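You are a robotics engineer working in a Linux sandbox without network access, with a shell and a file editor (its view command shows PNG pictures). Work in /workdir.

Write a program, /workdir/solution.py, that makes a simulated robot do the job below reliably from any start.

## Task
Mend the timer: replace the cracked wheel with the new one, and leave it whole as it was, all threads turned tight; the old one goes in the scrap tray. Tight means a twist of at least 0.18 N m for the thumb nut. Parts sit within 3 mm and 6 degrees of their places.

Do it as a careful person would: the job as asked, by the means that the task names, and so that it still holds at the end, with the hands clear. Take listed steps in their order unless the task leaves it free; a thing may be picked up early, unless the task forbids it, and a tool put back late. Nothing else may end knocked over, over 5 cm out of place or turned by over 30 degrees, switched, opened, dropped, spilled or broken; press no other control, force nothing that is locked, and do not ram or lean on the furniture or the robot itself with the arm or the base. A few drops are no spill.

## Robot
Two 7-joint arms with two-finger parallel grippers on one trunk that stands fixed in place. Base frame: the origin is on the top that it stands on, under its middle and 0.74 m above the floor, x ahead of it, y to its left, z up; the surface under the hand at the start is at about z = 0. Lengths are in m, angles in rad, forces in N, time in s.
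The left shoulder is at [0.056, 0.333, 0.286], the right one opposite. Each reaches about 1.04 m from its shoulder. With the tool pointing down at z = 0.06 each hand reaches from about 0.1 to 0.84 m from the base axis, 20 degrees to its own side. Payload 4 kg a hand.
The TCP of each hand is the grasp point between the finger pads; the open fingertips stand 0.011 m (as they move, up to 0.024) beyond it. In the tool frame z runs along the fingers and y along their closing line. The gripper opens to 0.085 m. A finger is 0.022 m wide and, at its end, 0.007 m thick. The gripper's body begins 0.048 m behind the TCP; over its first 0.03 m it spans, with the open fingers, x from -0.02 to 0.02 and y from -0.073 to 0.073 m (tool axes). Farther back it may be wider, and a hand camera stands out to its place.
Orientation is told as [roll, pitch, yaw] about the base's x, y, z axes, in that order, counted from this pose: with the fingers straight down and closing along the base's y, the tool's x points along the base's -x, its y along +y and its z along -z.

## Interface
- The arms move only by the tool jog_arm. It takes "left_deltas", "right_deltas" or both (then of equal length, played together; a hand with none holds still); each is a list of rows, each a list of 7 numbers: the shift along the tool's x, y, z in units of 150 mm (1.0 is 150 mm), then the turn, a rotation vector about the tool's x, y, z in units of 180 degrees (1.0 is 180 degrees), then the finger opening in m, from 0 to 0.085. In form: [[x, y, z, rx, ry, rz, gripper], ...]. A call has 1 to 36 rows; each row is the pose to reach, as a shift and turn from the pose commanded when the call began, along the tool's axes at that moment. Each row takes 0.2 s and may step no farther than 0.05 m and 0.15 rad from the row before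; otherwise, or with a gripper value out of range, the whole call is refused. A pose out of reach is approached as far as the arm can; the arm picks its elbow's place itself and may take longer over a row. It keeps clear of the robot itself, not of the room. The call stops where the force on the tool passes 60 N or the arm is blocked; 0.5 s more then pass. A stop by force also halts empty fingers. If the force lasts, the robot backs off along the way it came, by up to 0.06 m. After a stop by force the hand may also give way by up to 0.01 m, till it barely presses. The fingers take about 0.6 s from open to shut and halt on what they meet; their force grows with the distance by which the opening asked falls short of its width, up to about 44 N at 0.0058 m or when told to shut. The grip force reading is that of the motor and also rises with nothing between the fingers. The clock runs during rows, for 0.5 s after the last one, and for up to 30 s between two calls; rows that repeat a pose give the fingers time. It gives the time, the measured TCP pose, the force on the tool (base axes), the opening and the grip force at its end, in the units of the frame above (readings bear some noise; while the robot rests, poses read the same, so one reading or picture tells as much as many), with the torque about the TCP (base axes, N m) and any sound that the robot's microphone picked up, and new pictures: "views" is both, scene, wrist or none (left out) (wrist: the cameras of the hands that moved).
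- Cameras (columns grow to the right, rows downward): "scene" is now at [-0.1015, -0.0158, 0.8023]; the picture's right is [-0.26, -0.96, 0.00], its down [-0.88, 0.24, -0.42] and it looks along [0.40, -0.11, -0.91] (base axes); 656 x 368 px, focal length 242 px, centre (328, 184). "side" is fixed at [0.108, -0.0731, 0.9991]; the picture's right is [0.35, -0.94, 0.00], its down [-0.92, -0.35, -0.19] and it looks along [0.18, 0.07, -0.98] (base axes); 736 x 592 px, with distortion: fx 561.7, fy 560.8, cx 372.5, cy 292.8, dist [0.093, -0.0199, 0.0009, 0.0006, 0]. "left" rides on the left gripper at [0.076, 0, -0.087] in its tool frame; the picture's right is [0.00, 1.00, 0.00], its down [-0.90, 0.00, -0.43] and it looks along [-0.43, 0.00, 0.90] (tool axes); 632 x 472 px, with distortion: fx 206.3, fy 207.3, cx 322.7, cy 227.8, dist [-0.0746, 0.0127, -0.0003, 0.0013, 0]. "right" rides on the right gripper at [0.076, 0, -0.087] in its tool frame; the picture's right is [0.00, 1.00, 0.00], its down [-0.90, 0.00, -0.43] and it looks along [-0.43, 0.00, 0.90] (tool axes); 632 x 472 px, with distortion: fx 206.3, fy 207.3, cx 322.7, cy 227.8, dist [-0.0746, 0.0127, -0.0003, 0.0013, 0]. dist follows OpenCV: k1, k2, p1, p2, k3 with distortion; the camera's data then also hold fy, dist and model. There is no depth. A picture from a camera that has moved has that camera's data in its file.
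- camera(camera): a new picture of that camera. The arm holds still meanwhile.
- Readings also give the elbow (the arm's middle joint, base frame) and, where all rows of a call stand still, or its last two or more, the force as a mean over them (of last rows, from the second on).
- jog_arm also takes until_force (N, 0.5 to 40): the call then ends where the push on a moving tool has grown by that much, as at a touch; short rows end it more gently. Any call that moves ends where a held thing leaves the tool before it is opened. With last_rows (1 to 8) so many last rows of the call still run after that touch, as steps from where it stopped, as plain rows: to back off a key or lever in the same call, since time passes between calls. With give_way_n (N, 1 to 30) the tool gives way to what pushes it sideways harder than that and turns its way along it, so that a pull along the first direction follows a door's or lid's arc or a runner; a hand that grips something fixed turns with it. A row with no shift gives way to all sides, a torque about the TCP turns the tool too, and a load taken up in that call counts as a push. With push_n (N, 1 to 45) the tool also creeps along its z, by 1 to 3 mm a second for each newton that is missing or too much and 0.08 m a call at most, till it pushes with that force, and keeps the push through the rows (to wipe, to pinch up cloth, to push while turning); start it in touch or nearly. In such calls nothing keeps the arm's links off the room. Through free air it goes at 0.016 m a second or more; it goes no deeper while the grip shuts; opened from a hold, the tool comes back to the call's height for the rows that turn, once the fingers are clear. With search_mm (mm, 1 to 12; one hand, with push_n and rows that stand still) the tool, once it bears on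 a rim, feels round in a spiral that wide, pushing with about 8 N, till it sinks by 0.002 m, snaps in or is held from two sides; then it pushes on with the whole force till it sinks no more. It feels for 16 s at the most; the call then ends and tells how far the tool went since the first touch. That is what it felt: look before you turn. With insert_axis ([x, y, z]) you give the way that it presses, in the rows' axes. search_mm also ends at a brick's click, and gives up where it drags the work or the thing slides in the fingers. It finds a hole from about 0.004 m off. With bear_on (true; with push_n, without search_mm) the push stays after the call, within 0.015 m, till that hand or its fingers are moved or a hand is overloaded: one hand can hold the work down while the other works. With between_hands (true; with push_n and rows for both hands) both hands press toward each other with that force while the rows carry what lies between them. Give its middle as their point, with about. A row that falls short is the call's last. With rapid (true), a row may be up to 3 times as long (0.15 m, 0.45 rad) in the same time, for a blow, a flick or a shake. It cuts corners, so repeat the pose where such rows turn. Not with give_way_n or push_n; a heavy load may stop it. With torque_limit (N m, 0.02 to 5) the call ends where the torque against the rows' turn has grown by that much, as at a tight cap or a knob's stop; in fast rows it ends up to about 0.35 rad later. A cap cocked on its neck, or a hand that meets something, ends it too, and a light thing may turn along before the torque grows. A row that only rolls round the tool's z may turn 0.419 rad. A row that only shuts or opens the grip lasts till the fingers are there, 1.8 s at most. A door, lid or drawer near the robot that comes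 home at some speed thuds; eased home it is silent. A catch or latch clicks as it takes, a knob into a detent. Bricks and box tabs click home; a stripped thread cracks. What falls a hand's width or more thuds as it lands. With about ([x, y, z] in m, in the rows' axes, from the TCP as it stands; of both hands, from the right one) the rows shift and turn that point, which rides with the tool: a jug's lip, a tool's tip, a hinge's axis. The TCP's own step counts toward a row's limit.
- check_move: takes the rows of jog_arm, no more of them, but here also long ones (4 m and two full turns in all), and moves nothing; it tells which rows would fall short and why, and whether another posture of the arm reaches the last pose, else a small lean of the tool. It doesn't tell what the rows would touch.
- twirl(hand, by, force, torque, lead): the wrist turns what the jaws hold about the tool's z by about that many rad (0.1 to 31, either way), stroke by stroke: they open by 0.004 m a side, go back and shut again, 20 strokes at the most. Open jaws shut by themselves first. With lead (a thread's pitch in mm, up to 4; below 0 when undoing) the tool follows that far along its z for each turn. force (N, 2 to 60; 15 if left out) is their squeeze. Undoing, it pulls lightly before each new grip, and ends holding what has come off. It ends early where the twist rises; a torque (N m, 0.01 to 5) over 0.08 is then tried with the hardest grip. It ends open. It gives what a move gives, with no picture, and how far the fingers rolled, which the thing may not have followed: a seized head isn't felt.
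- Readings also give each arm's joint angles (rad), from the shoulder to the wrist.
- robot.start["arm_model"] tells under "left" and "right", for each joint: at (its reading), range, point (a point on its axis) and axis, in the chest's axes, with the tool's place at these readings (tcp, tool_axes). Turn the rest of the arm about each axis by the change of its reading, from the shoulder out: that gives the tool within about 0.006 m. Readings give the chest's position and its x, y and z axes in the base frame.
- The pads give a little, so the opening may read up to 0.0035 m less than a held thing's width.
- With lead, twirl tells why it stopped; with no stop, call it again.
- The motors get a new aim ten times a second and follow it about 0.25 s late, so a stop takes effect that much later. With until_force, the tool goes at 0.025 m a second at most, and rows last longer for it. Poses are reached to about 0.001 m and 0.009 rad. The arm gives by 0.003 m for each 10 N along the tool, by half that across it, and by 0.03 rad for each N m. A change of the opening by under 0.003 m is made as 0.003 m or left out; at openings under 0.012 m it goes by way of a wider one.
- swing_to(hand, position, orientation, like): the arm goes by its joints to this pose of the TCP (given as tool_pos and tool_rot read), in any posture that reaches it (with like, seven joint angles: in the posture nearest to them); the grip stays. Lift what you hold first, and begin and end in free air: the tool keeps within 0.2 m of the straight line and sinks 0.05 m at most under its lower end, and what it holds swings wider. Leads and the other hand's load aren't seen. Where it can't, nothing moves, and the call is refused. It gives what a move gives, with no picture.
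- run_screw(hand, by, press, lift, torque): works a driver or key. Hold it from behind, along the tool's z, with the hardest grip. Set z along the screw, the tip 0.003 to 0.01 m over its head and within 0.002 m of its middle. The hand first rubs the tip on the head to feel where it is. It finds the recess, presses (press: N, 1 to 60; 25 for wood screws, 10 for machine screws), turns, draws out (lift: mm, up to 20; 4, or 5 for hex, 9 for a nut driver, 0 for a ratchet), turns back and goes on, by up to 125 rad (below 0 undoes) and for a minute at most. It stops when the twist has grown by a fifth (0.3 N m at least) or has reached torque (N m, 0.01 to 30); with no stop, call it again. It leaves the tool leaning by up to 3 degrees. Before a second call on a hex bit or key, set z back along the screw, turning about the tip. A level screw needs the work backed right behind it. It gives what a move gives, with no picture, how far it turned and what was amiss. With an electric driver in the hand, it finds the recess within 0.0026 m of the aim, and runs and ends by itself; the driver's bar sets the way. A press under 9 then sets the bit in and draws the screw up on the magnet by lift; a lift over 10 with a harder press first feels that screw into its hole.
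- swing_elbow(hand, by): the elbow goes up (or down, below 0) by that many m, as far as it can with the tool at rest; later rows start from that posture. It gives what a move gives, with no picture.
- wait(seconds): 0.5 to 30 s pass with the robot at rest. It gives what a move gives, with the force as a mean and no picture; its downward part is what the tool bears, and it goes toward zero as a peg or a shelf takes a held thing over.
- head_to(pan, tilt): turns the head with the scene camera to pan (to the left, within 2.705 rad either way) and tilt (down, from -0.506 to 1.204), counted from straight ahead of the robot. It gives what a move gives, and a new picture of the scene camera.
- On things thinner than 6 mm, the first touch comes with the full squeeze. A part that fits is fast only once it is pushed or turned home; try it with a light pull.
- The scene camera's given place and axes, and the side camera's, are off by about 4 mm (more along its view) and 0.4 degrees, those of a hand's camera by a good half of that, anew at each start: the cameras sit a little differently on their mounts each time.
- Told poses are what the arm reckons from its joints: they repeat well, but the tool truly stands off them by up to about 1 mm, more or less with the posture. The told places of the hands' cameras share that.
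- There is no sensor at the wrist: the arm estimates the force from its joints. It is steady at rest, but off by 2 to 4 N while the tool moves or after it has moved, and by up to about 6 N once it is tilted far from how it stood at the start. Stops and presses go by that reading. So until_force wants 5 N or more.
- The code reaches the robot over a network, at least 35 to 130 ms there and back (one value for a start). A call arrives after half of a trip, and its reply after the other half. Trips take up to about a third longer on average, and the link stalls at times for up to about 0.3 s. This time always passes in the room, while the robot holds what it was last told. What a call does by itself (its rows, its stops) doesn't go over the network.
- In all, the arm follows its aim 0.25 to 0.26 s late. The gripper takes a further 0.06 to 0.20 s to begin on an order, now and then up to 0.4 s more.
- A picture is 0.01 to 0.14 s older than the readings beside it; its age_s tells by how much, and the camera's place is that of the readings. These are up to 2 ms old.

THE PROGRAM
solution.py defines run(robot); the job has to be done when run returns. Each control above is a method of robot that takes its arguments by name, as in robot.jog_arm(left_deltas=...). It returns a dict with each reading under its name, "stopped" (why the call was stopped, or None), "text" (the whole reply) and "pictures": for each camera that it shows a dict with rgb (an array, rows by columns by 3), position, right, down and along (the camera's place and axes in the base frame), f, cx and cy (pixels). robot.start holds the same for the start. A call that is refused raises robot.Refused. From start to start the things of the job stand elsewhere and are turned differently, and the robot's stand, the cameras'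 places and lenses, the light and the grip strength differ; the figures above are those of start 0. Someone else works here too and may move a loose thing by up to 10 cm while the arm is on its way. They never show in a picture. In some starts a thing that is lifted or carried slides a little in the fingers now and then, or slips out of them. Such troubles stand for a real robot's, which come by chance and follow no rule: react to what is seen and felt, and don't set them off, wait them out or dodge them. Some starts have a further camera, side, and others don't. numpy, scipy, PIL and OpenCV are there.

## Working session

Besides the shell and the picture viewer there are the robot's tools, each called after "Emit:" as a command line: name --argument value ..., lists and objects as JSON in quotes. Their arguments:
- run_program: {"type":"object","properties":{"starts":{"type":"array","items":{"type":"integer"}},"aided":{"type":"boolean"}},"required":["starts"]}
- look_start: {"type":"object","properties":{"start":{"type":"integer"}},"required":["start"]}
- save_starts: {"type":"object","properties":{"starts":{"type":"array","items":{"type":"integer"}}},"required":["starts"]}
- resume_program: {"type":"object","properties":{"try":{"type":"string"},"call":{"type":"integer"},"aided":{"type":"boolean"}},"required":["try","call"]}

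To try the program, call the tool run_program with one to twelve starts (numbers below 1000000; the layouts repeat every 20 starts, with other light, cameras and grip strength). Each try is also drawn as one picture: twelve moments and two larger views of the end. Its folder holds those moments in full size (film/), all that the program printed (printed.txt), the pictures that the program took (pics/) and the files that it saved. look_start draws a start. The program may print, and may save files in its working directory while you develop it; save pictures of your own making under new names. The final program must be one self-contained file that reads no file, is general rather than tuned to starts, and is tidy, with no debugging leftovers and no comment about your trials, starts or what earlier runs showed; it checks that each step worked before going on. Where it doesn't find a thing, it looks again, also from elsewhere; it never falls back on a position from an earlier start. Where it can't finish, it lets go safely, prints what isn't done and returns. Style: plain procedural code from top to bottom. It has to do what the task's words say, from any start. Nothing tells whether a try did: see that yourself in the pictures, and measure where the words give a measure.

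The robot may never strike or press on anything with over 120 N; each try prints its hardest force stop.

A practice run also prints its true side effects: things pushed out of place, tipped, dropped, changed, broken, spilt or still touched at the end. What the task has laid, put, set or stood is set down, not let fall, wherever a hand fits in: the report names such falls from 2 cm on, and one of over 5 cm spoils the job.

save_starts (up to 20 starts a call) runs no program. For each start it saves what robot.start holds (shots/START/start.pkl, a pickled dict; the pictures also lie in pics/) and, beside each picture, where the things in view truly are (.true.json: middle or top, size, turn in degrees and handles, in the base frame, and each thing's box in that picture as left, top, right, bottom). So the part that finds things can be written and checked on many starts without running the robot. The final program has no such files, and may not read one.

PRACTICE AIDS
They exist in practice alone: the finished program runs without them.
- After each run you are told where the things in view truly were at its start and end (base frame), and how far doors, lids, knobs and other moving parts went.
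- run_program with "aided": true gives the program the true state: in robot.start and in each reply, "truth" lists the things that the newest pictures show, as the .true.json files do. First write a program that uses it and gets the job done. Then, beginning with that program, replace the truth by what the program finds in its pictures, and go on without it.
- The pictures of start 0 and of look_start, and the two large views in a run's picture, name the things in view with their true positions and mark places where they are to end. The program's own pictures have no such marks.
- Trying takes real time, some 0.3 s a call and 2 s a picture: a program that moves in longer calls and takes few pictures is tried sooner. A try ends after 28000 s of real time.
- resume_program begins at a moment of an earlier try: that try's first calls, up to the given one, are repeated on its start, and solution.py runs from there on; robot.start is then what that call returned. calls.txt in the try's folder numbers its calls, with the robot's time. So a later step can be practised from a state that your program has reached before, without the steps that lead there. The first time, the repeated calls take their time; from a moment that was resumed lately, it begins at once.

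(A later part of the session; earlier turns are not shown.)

```bash
cd /workdir; grep -n "=====\|!!!!!" runs/012_start5/log.txt; awk '/===== fit the new wheel/{n++} n>=1' runs/012_start5/log.txt | cut -c1-250 | head -110
```

```text
1:    ===== raise the hands
19:    ===== find the timer
60:    ===== find the scrap tray
64:    ===== find the new wheel
67:    ===== take the knob off
121:    ===== take the right nut off
217:    ===== take the left nut off
349:    !!!!! the left nut does not come off
351:    ===== take the left nut off
425:    ===== take the bridge off
456:    ===== put the cracked wheel in the scrap tray
493:    ===== fit the new wheel
533:    !!!!! the new wheel slid in the fingers
555:    ===== fit the new wheel
588:    !!!!! the new wheel slipped out of the fingers
590:    ===== fit the new wheel
620:    !!!!! the fingers did not close on the new wheel
622:    ===== fit the new wheel
652:    !!!!! the fingers did not close on the new wheel
654:    ===== fit the new wheel
684:    !!!!! the fingers did not close on the new wheel
    ===== fit the new wheel
#247 jog_ r10 t551.7 [0.2493, -0.0757, 0.3197] [0.007, -0.009, -0.003] F[1.3, -2.1, -2.1] Mz 0.05 w 0.0853 
#248 camera
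#249 jog_ r10 t554.3 [0.1111, -0.0764, 0.109] [0.005, -0.009, -0.004] F[-0.2, 0.3, -1.1] Mz 0.06 w 0.0853 
#250 camera
#251 jog_ r12 t557.3 [0.1115, -0.0761, 0.1094] [0.005, 0.006, -1.574] F[-0.1, 0.0, -2.6] Mz 0.13 w 0.0853 
#252 jog_ r13 t560.5 [0.1117, -0.0754, 0.1088] [-0.004, 0.003, 3.138] F[0.3, -1.5, -2.2] Mz 0.04 w 0.0853 
#253 camera
    coarse [ 0.111  -0.077   0.0031]
    ring [ 0.1102 -0.0767  0.0171] r 25.13 of 25.6 misfit 0.06
    ring [ 0.1123 -0.0769  0.0171] r 25.03 of 25.6 misfit 0.06
    ring [ 0.1112 -0.0767  0.0145] r 25.5 of 25.6 misfit 0.06
    ring [ 0.1112 -0.0768  0.0145] r 25.4 of 25.6 misfit 0.07
    measured new wheel [ 0.1112 -0.0768  0.0005] -74.9
    grip_yaw -94.89706614841496 lack 0.0 mast 0.105010391868682
#254 jog_ r11 t563.3 [0.1114, -0.0754, 0.1092] [0.005, 0.007, -1.663] F[-0.1, 1.7, -0.9] Mz 0.07 w 0.0645 
#255 jog_ r1 t564.1 [0.1114, -0.0754, 0.1091] [0.005, 0.007, -1.663] F[0.0, 1.5, -1.0] Mz 0.06 w 0.0645 
#256 jog_ r16 t567.8 [0.1118, -0.0754, 0.029] [0.005, 0.007, -1.663] F[0.9, 0.8, -1.0] Mz 0.12 w 0.0645 until_force
    line_up [0.5587 1.3578 5.    ]
#257 jog_ r1 t568.7 [0.112, -0.077, 0.0284] [-0.002, -0.002, -1.653] F[0.2, -0.5, -0.9] Mz 0.13 w 0.0645 
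    line_up [ 0.7587 -0.2422  4.4   ]
#258 jog_ r1 t569.4 [0.1108, -0.0771, 0.026] [-0.002, -0.002, -1.653] F[0.3, -0.7, -1.6] Mz 0.08 w 0.0645 
    line_up [-0.4413 -0.3422  2.    ]
#259 jog_ r1 t570.2 [0.1109, -0.0759, 0.0239] [0.005, -0.002, -1.663] F[2.2, -0.5, -1.8] Mz 0.09 w 0.0645 
    line_up [-0.3413  0.8578 -0.1   ]
#260 jog_ r1 t571.8 [0.1109, -0.076, 0.0241] [0.007, -0.002, -1.661] F[2.2, -0.6, -1.9] Mz 0.09 w 0.0512 
#261 camera
    ring [ 0.1111 -0.0768  0.0141] r 25.45 of 25.6 misfit 0.1
    in hand new wheel [-0.8049  0.1749  0.0028]
#262 jog_ r8 t574.0 [0.1107, -0.0765, 0.1097] [0.007, -0.002, -1.661] F[1.4, 0.6, -1.6] Mz 0.05 w 0.0512 
        TRUE new wheel ([0.111, -0.076, 0.093], 106.0, 0)
#263 jog_ r13 t577.3 [0.2854, 0.0477, 0.1207] [-0.002, -0.003, -0.007] F[-0.6, -0.5, -1.3] Mz 0.02 w 0.0512 
        TRUE new wheel ([0.285, 0.047, 0.103], -159.0, 1)
#264 camera
        TRUE new wheel ([0.285, 0.048, 0.103], -159.0, 1)
    mark 0.981 [-0.7104  0.8005  0.    ]
    mark 0.97 [0.2291 0.6075 0.    ]
    timer [0.2398 0.0486 0.    ] 0.38
    ring [0.285  0.0471 0.1107] r 25.65 of 25.6 misfit 0.19
    in hand new wheel [ 0.3861 -0.5962  0.    ]
    !!!!! the new wheel slid in the fingers
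#265 jog_ r9 t580.6 [0.1831, -0.1816, 0.1107] [-0.005, 0.002, -0.002] F[0.7, -2.5, -1.7] Mz 0.07 w 0.0512 
        TRUE new wheel ([0.182, -0.182, 0.093], -159.0, 1)
#266 jog_ r16 t581.6 [0.184, -0.1804, 0.1065] [-0.007, 0.0, -0.002] F[1.3, -2.1, -1.7] Mz 0.13 w 0.0512 until_force
        TRUE new wheel ([0.183, -0.181, 0.089], -159.0, 1)
#267 jog_ r9 t583.3 [0.1854, -0.1795, 0.1008] [-0.007, 0.0, -0.002] F[0.6, 0.0, -0.2] Mz 0.15 w 0.0512 until_force
        TRUE new wheel ([0.185, -0.18, 0.084], -159.0, 1)
#268 jog_ r8 t585.5 [0.1852, -0.1785, 0.1917] [-0.007, 0.0, -0.003] F[2.2, -0.8, -3.4] Mz 0.16 w 0.0512 
        TRUE new wheel ([0.185, -0.179, 0.174], -159.0, 1)
#269 jog_ r1 t586.2 [0.1852, -0.1785, 0.1915] [-0.007, 0.0, -0.002] F[2.1, -0.8, -3.5] Mz 0.19 w 0.0512 
#270 jog_ r16 t590.0 [0.185, -0.1792, 0.1137] [-0.007, 0.004, -0.004] F[0.1, -0.7, -1.6] Mz 0.07 w 0.0512 until_force
        TRUE new wheel ([0.184, -0.179, 0.096], -159.0, 1)
#271 jog_ r9 t592.3 [0.1849, -0.1792, 0.1006] [-0.009, 0.002, -0.004] F[1.5, -0.5, -2.1] Mz 0.06 w 0.0512 until_force
        TRUE new wheel ([0.184, -0.179, 0.083], -159.0, 1)
#272 jog_ r8 t594.4 [0.1854, -0.1782, 0.1916] [-0.009, 0.002, -0.004] F[-0.5, -0.9, -1.7] Mz 0.15 w 0.0512 
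        TRUE new wheel ([0.185, -0.179, 0.174], -159.0, 1)
#273 jog_ r1 t595.2 [0.1853, -0.1781, 0.1914] [-0.009, 0.002, -0.004] F[-0.6, -1.0, -1.6] Mz 0.13 w 0.0512 
        TRUE new wheel ([0.185, -0.178, 0.174], -159.0, 1)
#274 jog_ r16 t598.9 [0.1849, -0.1787, 0.1136] [-0.009, 0.002, -0.004] F[0.9, 0.2, -1.8] Mz 0.17 w 0.0512 until_force
        TRUE new wheel ([0.184, -0.179, 0.096], -159.0, 1)
#275 jog_ r9 t601.3 [0.1849, -0.1793, 0.1012] [-0.007, 0.002, -0.004] F[1.2, -2.8, -1.7] Mz 0.13 w 0.0512 until_force
        TRUE new wheel ([0.184, -0.18, 0.084], -159.0, 1)
    ===== fit the new wheel
#276 jog_ r8 t603.4 [0.1855, -0.1784, 0.1915] [-0.009, 0.004, -0.004] F[-0.7, -0.3, -1.7] Mz 0.01 w 0.0512 
        TRUE new wheel ([0.185, -0.178, 0.174], -159.0, 1)
#277 jog_ r10 t606.0 [0.2568, -0.0628, 0.4004] [-0.009, 0.004, -0.004] F[1.4, 0.6, -1.3] Mz 0.02 w 0.0853  >>heard: thud
        TRUE new wheel ([0.206, -0.125, 0.007], 128.0, 180)
#278 camera
#279 jog_ r9 t608.4 [0.2118, -0.1141, 0.1906] [-0.009, 0.002, -0.004] F[1.6, 0.0, -1.1] Mz 0.13 w 0.0853 
#280 camera
#281 jog_ r12 t611.4 [0.2116, -0.1134, 0.1905] [-0.002, -0.014, -1.58] F[0.7, -0.4, -2.4] Mz 0.07 w 0.0853 
#282 jog_ r13 t614.6 [0.2117, -0.1132, 0.1908] [0.007, -0.007, 3.138] F[0.3, -1.0, -0.5] Mz 0.14 w 0.0853 
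#283 camera
    coarse [ 0.2059 -0.1252  0.002 ]
    ring [ 0.2051 -0.1248  0.016 ] r 25.83 of 25.6 misfit 0.05
    ring [ 0.2061 -0.1251  0.016 ] r 25.52 of 25.6 misfit 0.07
    ring [ 0.2055 -0.1249  0.0142] r 26.0 of 25.6 misfit 0.06
    ring [ 0.2055 -0.1252  0.0142] r 25.7 of 25.6 misfit 0.07
    measured new wheel [ 0.2055 -0.1251  0.0002] 0.0
    grip_yaw -5.0 lack 0.007303100079298019 mast 0.20172754183557734
#284 jog_ r11 t617.4 [0.2115, -0.1133, 0.1911] [-0.002, -0.012, -1.621] F[0.7, 0.1, -0.9] Mz 0.02 w 0.064 
#285 jog_ r11 t620.2 [0.2118, -0.1131, 0.1911] [-0.005, 0.002, -0.093] F[0.4, -0.3, -2.7] Mz 0.1 w 0.064 
#286 jog_ r1 t621.0 [0.2119, -0.1131, 0.1912] [-0.005, 0.002, -0.096] F[0.4, -0.1, -2.7] Mz 0.1 w 0.064 
#287 jog_ r17 t624.9 [0.2102, -0.1136, 0.1114] [-0.007, 0.002, -0.096] F[1.2, -0.3, -0.6] Mz 0.12 w 0.064 until_force
    line_up [ 4.6556 11.4699 87.4   ]
#288 jog_ r1 t625.7 [0.2105, -0.1138, 0.1116] [-0.005, 0.001, -0.096] F[1.2, -0.3, -0.7] Mz 0.11 w 0.064 
#289 jog_ r1 t626.4 [0.2109, -0.1137, 0.1086] [-0.007, 0.002, -0.096] F[1.3, 0.1, -1.6] Mz 0.1 w 0.064 until_force
    line_up [ 5.3556 11.3699 84.6   ]
#290 jog_ r1 t627.2 [0.2108, -0.1137, 0.1088] [-0.006, 0.002, -0.096] F[1.3, 0.0, -1.7] Mz 0.13 w 0.064 
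#291 jog_ r1 t627.9 [0.2111, -0.1147, 0.1068] [-0.007, 0.001, -0.096] F[1.5, -1.4, 0.5] Mz 0.11 w 0.064 until_force
    line_up [ 5.5556 10.3699 82.8   ]
#292 jog_ r1 t628.7 [0.2112, -0.1144, 0.1071] [-0.005, 0.002, -0.096] F[1.3, -1.1, 0.1] Mz 0.12 w 0.064 
#293 jog_ r1 t629.4 [0.2109, -0.1143, 0.1048] [-0.007, 0.002, -0.096] F[0.3, -1.2, -0.8] Mz 0.11 w 0.064 until_force
    line_up [ 5.3556 10.7699 80.8   ]
#294 jog_ r1 t630.8 [0.2108, -0.1144, 0.1047] [-0.007, 0.002, -0.096] F[0.4, -1.4, -0.8] Mz 0.09 w 0.0 
    !!!!! the new wheel slipped out of the fingers
#295 jog_ r8 t632.9 [0.2112, -0.1139, 0.1909] [-0.007, 0.002, -0.096] F[1.4, -0.2, -0.4] Mz 0.0 w 0.0 
    ===== fit the new wheel
#296 jog_ r9 t635.2 [0.2624, -0.1117, 0.4009] [-0.01, 0.007, -0.007] F[0.5, 0.2, -2.2] Mz 0.06 w 0.0853 
#297 camera
#298 jog_ r9 t637.7 [0.2108, -0.114, 0.191] [-0.012, 0.005, -0.007] F[0.1, -1.4, -2.5] Mz 0.06 w 0.0853 
#299 camera
#300 jog_ r12 t640.7 [0.2117, -0.1143, 0.191] [-0.007, -0.012, -1.576] F[0.7, 0.6, -1.3] Mz 0.02 w 0.0853 
#301 jog_ r13 t643.8 [0.2116, -0.1138, 0.1907] [0.007, -0.009, 3.136] F[1.3, -1.0, -2.8] Mz 0.12 w 0.0853 
#302 camera
    coarse [ 0.2059 -0.1252  0.002 ]
    ring [ 0.2052 -0.125   0.016 ] r 25.43 of 25.6 misfit 0.09
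    ring [ 0.2061 -0.1252  0.016 ] r 25.42 of 25.6 misfit 0.06
    ring [ 0.2056 -0.1251  0.0145] r 25.57 of 25.6 misfit 0.09
    ring [ 0.2056 -0.1253  0.0145] r 25.56 of 25.6 misfit 0.06
```

```bash
cd /workdir; grep -n "=====\|!!!!!" runs/012_start16/log.txt; awk '/===== take the bridge off/{n++} n>=1' runs/012_start16/log.txt | grep -v "ring \|mark " | cut -c1-250 | head -130
```

```text
1:    ===== raise the hands
17:    ===== find the timer
60:    ===== find the scrap tray
64:    ===== find the new wheel
67:    ===== take the knob off
123:    ===== take the right nut off
245:    ===== take the left nut off
324:    ===== take the bridge off
348:    !!!!! the bridge slipped out of the fingers
349:    ===== take the bridge off
399:    ===== put the cracked wheel in the scrap tray
432:    !!!!! the cracked wheel found nothing to stand on
457:    ===== put the cracked wheel in the scrap tray
493:    !!!!! the cracked wheel slipped out of the fingers
495:    ===== put the cracked wheel in the scrap tray
528:    !!!!! the fingers did not close on the cracked wheel
530:    ===== put the cracked wheel in the scrap tray
563:    !!!!! the fingers did not close on the cracked wheel
565:    ===== put the cracked wheel in the scrap tray
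598:    !!!!! the fingers did not close on the cracked wheel
    ===== take the bridge off
#140 jog_ r11 t312.5 [0.2499, 0.0967, 0.32] [0.002, -0.001, -0.002] F[-1.0, -0.5, 0.1] Mz 0.04 w 0.0852 
#141 camera
#142 jog_ r8 t314.8 [0.2322, 0.0969, 0.1196] [0.0, 0.0, 0.023] F[-0.6, -0.1, 0.1] Mz 0.11 w 0.0852 
#143 camera
    timer [0.1872 0.0965 0.    ] 0.91
#144 jog_ r12 t317.9 [0.1879, 0.0966, 0.1102] [-0.004, 0.0, -1.553] F[0.1, -1.6, 0.3] Mz 0.05 w 0.052 
#145 jog_ r1 t318.7 [0.1876, 0.0964, 0.1105] [-0.002, 0.0, -1.55] F[1.6, -1.0, 1.0] Mz 0.04 w 0.052 
#146 jog_ r7 t320.6 [0.1875, 0.096, 0.0762] [-0.003, -0.002, -1.55] F[-0.1, -0.7, -1.2] Mz 0.11 w 0.052 until_force
    line_up [ 0.3019 -0.4928  5.7   ]
#147 jog_ r1 t321.4 [0.1871, 0.0969, 0.0753] [0.005, -0.002, -1.559] F[-1.2, -0.1, -0.3] Mz 0.11 w 0.052 
    line_up [-0.0981  0.4072  4.8   ]
#148 jog_ r1 t322.1 [0.1878, 0.0964, 0.072] [-0.003, 0.007, -1.558] F[-1.0, -0.9, 0.7] Mz 0.04 w 0.052 
    line_up [ 0.6019 -0.0928  1.5   ]
#149 jog_ r1 t322.8 [0.1865, 0.0963, 0.0707] [-0.004, -0.002, -1.548] F[-0.1, -1.2, 0.6] Mz 0.0 w 0.052 
    line_up [-0.6981 -0.1928  0.2   ]
#150 jog_ r1 t324.5 [0.1871, 0.0963, 0.0709] [-0.002, -0.002, -1.55] F[-0.4, -0.1, -0.1] Mz -0.07 w 0.04 
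        TRUE timer bridge ([0.187, 0.098, 0.05], -89.0, 0)
#151 jog_ r4 t325.8 [0.1867, 0.0967, 0.1107] [-0.002, -0.002, -1.55] F[-2.1, -0.8, -1.7] Mz -0.04 w 0.04 
        TRUE timer bridge ([0.186, 0.098, 0.09], -89.0, 0)
#152 jog_ r5 t327.1 [0.2919, 0.1424, 0.1101] [-0.003, -0.005, -1.566] F[-1.1, -1.1, 0.2] Mz 0.12 w 0.0  STOP stopped in row 5 (right hand): the held thing left the tool; the commanded pose is now the measured one
        TRUE timer bridge ([0.294, 0.125, 0.007], -89.0, 172)
    !!!!! the bridge slipped out of the fingers
    ===== take the bridge off
#153 jog_ r13 t330.3 [0.25, 0.0964, 0.3202] [0.002, 0.002, 0.004] F[-0.4, -1.0, -0.9] Mz -0.03 w 0.0848 
        TRUE timer bridge ([0.293, 0.125, 0.004], -89.0, 180)
#154 camera
#155 jog_ r2 t331.3 [0.2504, 0.0964, 0.3199] [0.002, 0.002, 0.002] F[-1.1, -0.7, -0.6] Mz -0.04 w 0.0848 
#156 camera
#157 jog_ r9 t333.7 [0.2907, 0.1233, 0.1096] [0.002, 0.003, 0.004] F[0.3, -0.9, -0.1] Mz 0.16 w 0.0848 
#158 camera
#159 jog_ r12 t336.9 [0.2908, 0.1228, 0.1096] [-0.003, 0.002, -1.572] F[-1.2, -0.9, 0.0] Mz 0.06 w 0.0848 
#160 jog_ r13 t340.0 [0.2907, 0.1227, 0.11] [-0.003, 0.0, -3.138] F[-0.4, 0.3, 0.3] Mz 0.07 w 0.0848 
#161 camera
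    coarse [0.2926 0.1245 0.0022]
    measured bridge [0.2923 0.1245 0.0002] 91.0
#162 jog_ r12 t343.1 [0.2931, 0.1246, 0.1097] [-0.004, 0.0, -1.548] F[0.1, -0.6, -0.2] Mz 0.01 w 0.052 
#163 jog_ r1 t343.9 [0.2929, 0.1247, 0.11] [-0.003, 0.0, -1.552] F[0.0, -0.7, -0.1] Mz 0.01 w 0.052 
#164 jog_ r16 t347.6 [0.2924, 0.1244, 0.0302] [-0.003, -0.002, -1.55] F[-1.1, -0.3, 0.4] Mz 0.14 w 0.052 until_force
    line_up [ 0.1414 -0.1085  5.7   ]
#165 jog_ r1 t348.4 [0.2926, 0.1247, 0.0288] [-0.003, 0.0, -1.55] F[-1.8, -0.8, 0.6] Mz 0.07 w 0.052 
    line_up [0.3414 0.1915 4.3   ]
#166 jog_ r1 t349.1 [0.2917, 0.1249, 0.0263] [0.005, 0.0, -1.559] F[-3.1, -2.8, 0.9] Mz 0.07 w 0.052 
    line_up [-0.5586  0.3915  1.8   ]
#167 jog_ r1 t349.9 [0.2921, 0.1236, 0.0242] [-0.004, -0.002, -1.551] F[-0.4, -0.4, 0.3] Mz 0.13 w 0.052 
    line_up [-0.1586 -0.9085 -0.3   ]
#168 jog_ r1 t351.7 [0.2927, 0.1241, 0.0244] [-0.001, 0.0, -1.55] F[1.3, -1.8, -0.2] Mz 0.12 w 0.04 
#169 camera
        TRUE timer bridge ([0.293, 0.126, 0.004], -89.0, 180)
    in hand bridge [ 0.3009  0.0431 -0.    ]
#170 jog_ r8 t353.9 [0.2923, 0.1239, 0.1102] [-0.004, 0.0, -1.551] F[-0.6, -0.8, -0.8] Mz 0.05 w 0.04 
        TRUE timer bridge ([0.292, 0.125, 0.09], -89.0, 180)
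#171 jog_ r14 t357.3 [0.3507, -0.291, 0.1094] [0.0, 0.0, -1.566] F[0.3, -1.1, -1.3] Mz 0.12 w 0.04 
        TRUE timer bridge ([0.351, -0.29, 0.085], -90.0, 180)
        TRUE leaflet ([0.454, 0.064, 0.133], -102.0, 0)
#172 jog_ r16 t361.0 [0.3511, -0.2904, 0.0317] [-0.002, -0.002, -1.566] F[0.7, -1.4, -1.0] Mz 0.09 w 0.04 until_force
        TRUE timer bridge ([0.351, -0.289, 0.007], -90.0, 180)
#173 jog_ r9 t362.6 [0.3512, -0.2901, 0.0289] [-0.002, -0.004, -1.566] F[-2.6, -2.1, 0.4] Mz 0.06 w 0.04 until_force STOP stopped in row 5 (right hand): the force on the tool changed by as much as was asked; the commanded pose now l
        TRUE timer bridge ([0.351, -0.289, 0.004], -90.0, 180)
#174 jog_ r7 t363.8 [0.3512, -0.2902, 0.0289] [0.0, -0.002, -1.567] F[-1.1, -2.1, 2.2] Mz 0.07 w 0.04 until_force STOP stopped in row 3 (right hand): the force on the tool changed by as much as was asked; the commanded pose now l
    put down at 0.004399999999999998
#175 jog_ r1 t365.0 [0.3511, -0.2902, 0.0288] [-0.002, 0.007, -1.567] F[-1.9, -0.1, 0.5] Mz 0.1 w 0.0524 
        TRUE timer bridge ([0.352, -0.289, 0.004], -90.0, 180)
#176 jog_ r7 t367.0 [0.3514, -0.2911, 0.1102] [0.0, 0.005, -1.567] F[0.6, -0.8, -1.1] Mz 0.01 w 0.0524 
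    ===== put the cracked wheel in the scrap tray
#177 jog_ r13 t370.1 [0.2501, -0.1421, 0.3205] [0.007, 0.002, -0.002] F[1.6, -1.1, -1.1] Mz 0.07 w 0.0852 
#178 camera
    tray {'at': array([ 0.1292, -0.1447,  0.03  ]), 'yaw': np.float32(31.263735), 'on_table': np.True_}
#179 jog_ r12 t373.4 [0.2333, 0.0969, 0.1216] [0.007, 0.002, 0.012] F[-1.7, -0.7, -0.2] Mz 0.02 w 0.0852 
#180 camera
    timer [0.187  0.0967 0.    ] 0.89
#181 jog_ r12 t376.4 [0.1887, 0.0961, 0.1127] [0.002, 0.002, -1.562] F[-0.5, -1.1, -0.6] Mz 0.06 w 0.064 
#182 jog_ r1 t377.2 [0.1885, 0.0964, 0.1125] [0.002, 0.002, -1.559] F[-0.6, -1.0, 0.3] Mz 0.08 w 0.064 
#183 jog_ r10 t379.7 [0.1881, 0.0966, 0.0618] [0.002, 0.002, -1.559] F[-2.3, -0.7, 1.0] Mz 0.17 w 0.064 until_force
    line_up [ 1.1082 -0.1442  7.8   ]
#184 jog_ r1 t380.4 [0.1869, 0.0966, 0.0586] [0.002, 0.002, -1.557] F[0.0, -0.8, 0.0] Mz 0.24 w 0.064 
    line_up [-0.0918 -0.1442  4.6   ]
#185 jog_ r1 t381.2 [0.1875, 0.0971, 0.0557] [-0.007, 0.003, -1.55] F[-0.2, -1.2, -0.4] Mz 0.15 w 0.0644 
    line_up [0.5082 0.3558 1.7   ]
#186 jog_ r1 t381.9 [0.1868, 0.0972, 0.0538] [0.002, 0.004, -1.559] F[-1.2, -0.6, 0.7] Mz 0.13 w 0.064 
    line_up [-0.1918  0.4558 -0.2   ]
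#187 jog_ r1 t383.4 [0.1871, 0.0968, 0.0542] [0.005, -0.002, -1.559] F[0.1, -0.9, 0.0] Mz 0.15 w 0.052 
        TRUE cracked wheel ([0.187, 0.097, 0.037], -89.0, 1)
#188 jog_ r5 t384.9 [0.1866, 0.0965, 0.1101] [0.005, -0.002, -1.557] F[-1.5, -1.0, 0.1] Mz -0.08 w 0.052 
        TRUE cracked wheel ([0.186, 0.097, 0.093], -89.0, 1)
#189 jog_ r13 t388.1 [0.1772, -0.145, 0.1399] [-0.003, -0.005, -0.005] F[0.5, -0.9, 2.0] Mz 0.11 w 0.052 
        TRUE cracked wheel ([0.177, -0.145, 0.123], 0.0, 1)
#190 camera
    tray {'at': array([ 0.1294, -0.1434,  0.03  ]), 'yaw': np.float32(30.963758), 'on_table': np.True_}
#191 jog_ r8 t390.3 [0.1281, -0.1434, 0.1105] [0.003, -0.003, -1.033] F[-1.3, -1.3, -0.3] Mz 0.03 w 0.052 
        TRUE cracked wheel ([0.128, -0.143, 0.093], -58.0, 1)
#192 jog_ r15 t393.1 [0.1287, -0.1414, 0.0962] [-0.005, -0.009, -1.031] F[-0.3, -1.2, 1.9] Mz 0.07 w 0.052 until_force
        TRUE cracked wheel ([0.129, -0.141, 0.079], -58.0, 1)
#193 jog_ r9 t395.1 [0.1294, -0.1404, 0.0886] [-0.005, -0.011, -1.031] F[-1.4, -0.6, 2.1] Mz 0.2 w 0.052 until_force
        TRUE cracked wheel ([0.129, -0.14, 0.072], -58.0, 1)
    !!!!! the cracked wheel found nothing to stand on
#194 jog_ r8 t397.2 [0.1296, -0.1397, 0.1762] [-0.005, -0.012, -1.033] F[-0.9, -1.5, -0.6] Mz 0.12 w 0.052 
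        TRUE cracked wheel ([0.129, -0.139, 0.159], -58.0, 1)
#195 jog_ r14 t400.6 [0.3211, 0.2039, 0.1707] [-0.021, -0.003, -0.005] F[-1.6, -2.0, 0.6] Mz 0.07 w 0.0516 
        TRUE cracked wheel ([0.321, 0.204, 0.154], 5.0, 2)
#196 jog_ r16 t404.3 [0.3209, 0.2033, 0.093] [-0.014, 0.0, -0.005] F[-1.7, -0.1, -0.7] Mz -0.03 w 0.0516 until_force
        TRUE cracked wheel ([0.321, 0.203, 0.076], 6.0, 1)
#197 jog_ r9 t406.6 [0.3211, 0.2023, 0.0798] [-0.014, 0.0, -0.005] F[0.3, -0.6, -0.5] Mz -0.04 w 0.0516 until_force
        TRUE cracked wheel ([0.321, 0.202, 0.063], 5.0, 1)
#198 jog_ r8 t408.9 [0.3214, 0.2043, 0.1704] [-0.014, 0.0, -0.005] F[-0.3, -1.1, -1.6] Mz 0.02 w 0.0516 
        TRUE cracked wheel ([0.321, 0.204, 0.153], 6.0, 1)
#199 jog_ r1 t409.6 [0.321, 0.2044, 0.1709] [-0.014, 0.0, -0.005] F[-0.4, -0.8, -1.1] Mz 0.04 w 0.0516 
        TRUE cracked wheel ([0.321, 0.204, 0.154], 6.0, 1)
#200 jog_ r16 t413.4 [0.3209, 0.2023, 0.0925] [-0.014, 0.0, -0.005] F[0.0, -0.8, 0.0] Mz -0.04 w 0.0516 until_force
        TRUE cracked wheel ([0.32, 0.202, 0.076], 6.0, 1)
#201 jog_ r9 t415.7 [0.3213, 0.2029, 0.0799] [-0.014, 0.0, -0.005] F[-1.8, -1.7, -1.3] Mz 0.07 w 0.0516 until_force
        TRUE cracked wheel ([0.321, 0.203, 0.063], 6.0, 1)
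#202 jog_ r8 t417.8 [0.3207, 0.2037, 0.1711] [-0.014, 0.0, -0.005] F[-0.5, -1.3, 0.2] Mz -0.07 w 0.0516 
        TRUE cracked wheel ([0.32, 0.203, 0.154], 6.0, 1)
#203 jog_ r1 t418.6 [0.3209, 0.2037, 0.1711] [-0.014, 0.0, -0.005] F[-0.5, -1.4, 0.2] Mz -0.05 w 0.0516 
        TRUE cracked wheel ([0.321, 0.203, 0.154], 6.0, 1)
#204 jog_ r16 t422.3 [0.3216, 0.2028, 0.0923] [-0.014, 0.0, -0.005] F[-0.6, 0.6, -0.3] Mz -0.01 w 0.0516 until_force
        TRUE cracked wheel ([0.321, 0.203, 0.075], 6.0, 1)
#205 jog_ r9 t424.7 [0.3209, 0.203, 0.0793] [-0.014, 0.0, -0.005] F[-0.5, -1.4, 2.0] Mz 0.07 w 0.0516 until_force
        TRUE cracked wheel ([0.32, 0.203, 0.062], 6.0, 1)
    ===== put the cracked wheel in the scrap tray
#206 jog_ r8 t426.8 [0.3205, 0.2039, 0.1712] [-0.014, 0.0, -0.005] F[-1.2, -2.1, 0.0] Mz 0.01 w 0.0516 
        TRUE cracked wheel ([0.32, 0.204, 0.154], 6.0, 1)
#207 jog_ r15 t430.4 [0.2505, -0.1367, 0.3852] [-0.014, -0.002, -0.005] F[-1.2, -1.2, -1.4] Mz -0.02 w 0.0852  >>heard: thud
        TRUE cracked wheel ([0.319, 0.165, 0.007], 28.0, 0)
#208 camera
    tray {'at': array([ 0.1299, -0.1449,  0.03  ]), 'yaw': np.float32(30.963758), 'on_table': np.True_}
#209 jog_ r10 t433.1 [0.2506, 0.1037, 0.382] [-0.016, 0.0, -0.005] F[0.0, -1.6, 0.1] Mz 0.13 w 0.0852 
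#210 camera
#211 jog_ r9 t435.5 [0.3171, 0.1649, 0.1715] [-0.014, 0.0, -0.005] F[-1.8, -0.7, 0.8] Mz 0.17 w 0.0852 
```

```bash
cd /workdir; ls; ls runs | tail -30; wc -l dev/main.py; cat dev/build
```

```text
__pycache__
dev
pics
runs
shots
solution.py
start0
v
002_start0
003_start0
004_start8
005_start0
006_start0
007_start0
008_start0
009_start0
010_start0
011_start1
011_start11
011_start12
011_start13
011_start15
011_start16
011_start18
011_start2
011_start3
011_start5
011_start6
011_start7
012_start0
012_start16
012_start5
929 dev/main.py
#!/bin/bash
cd /workdir
if [ "$1" = final ]; then grep -v '#D$' dev/main.py > solution.py; else cat dev/main.py dev/harness.py $1 > solution.py; fi
python -m py_compile solution.py && wc -l solution.py
```

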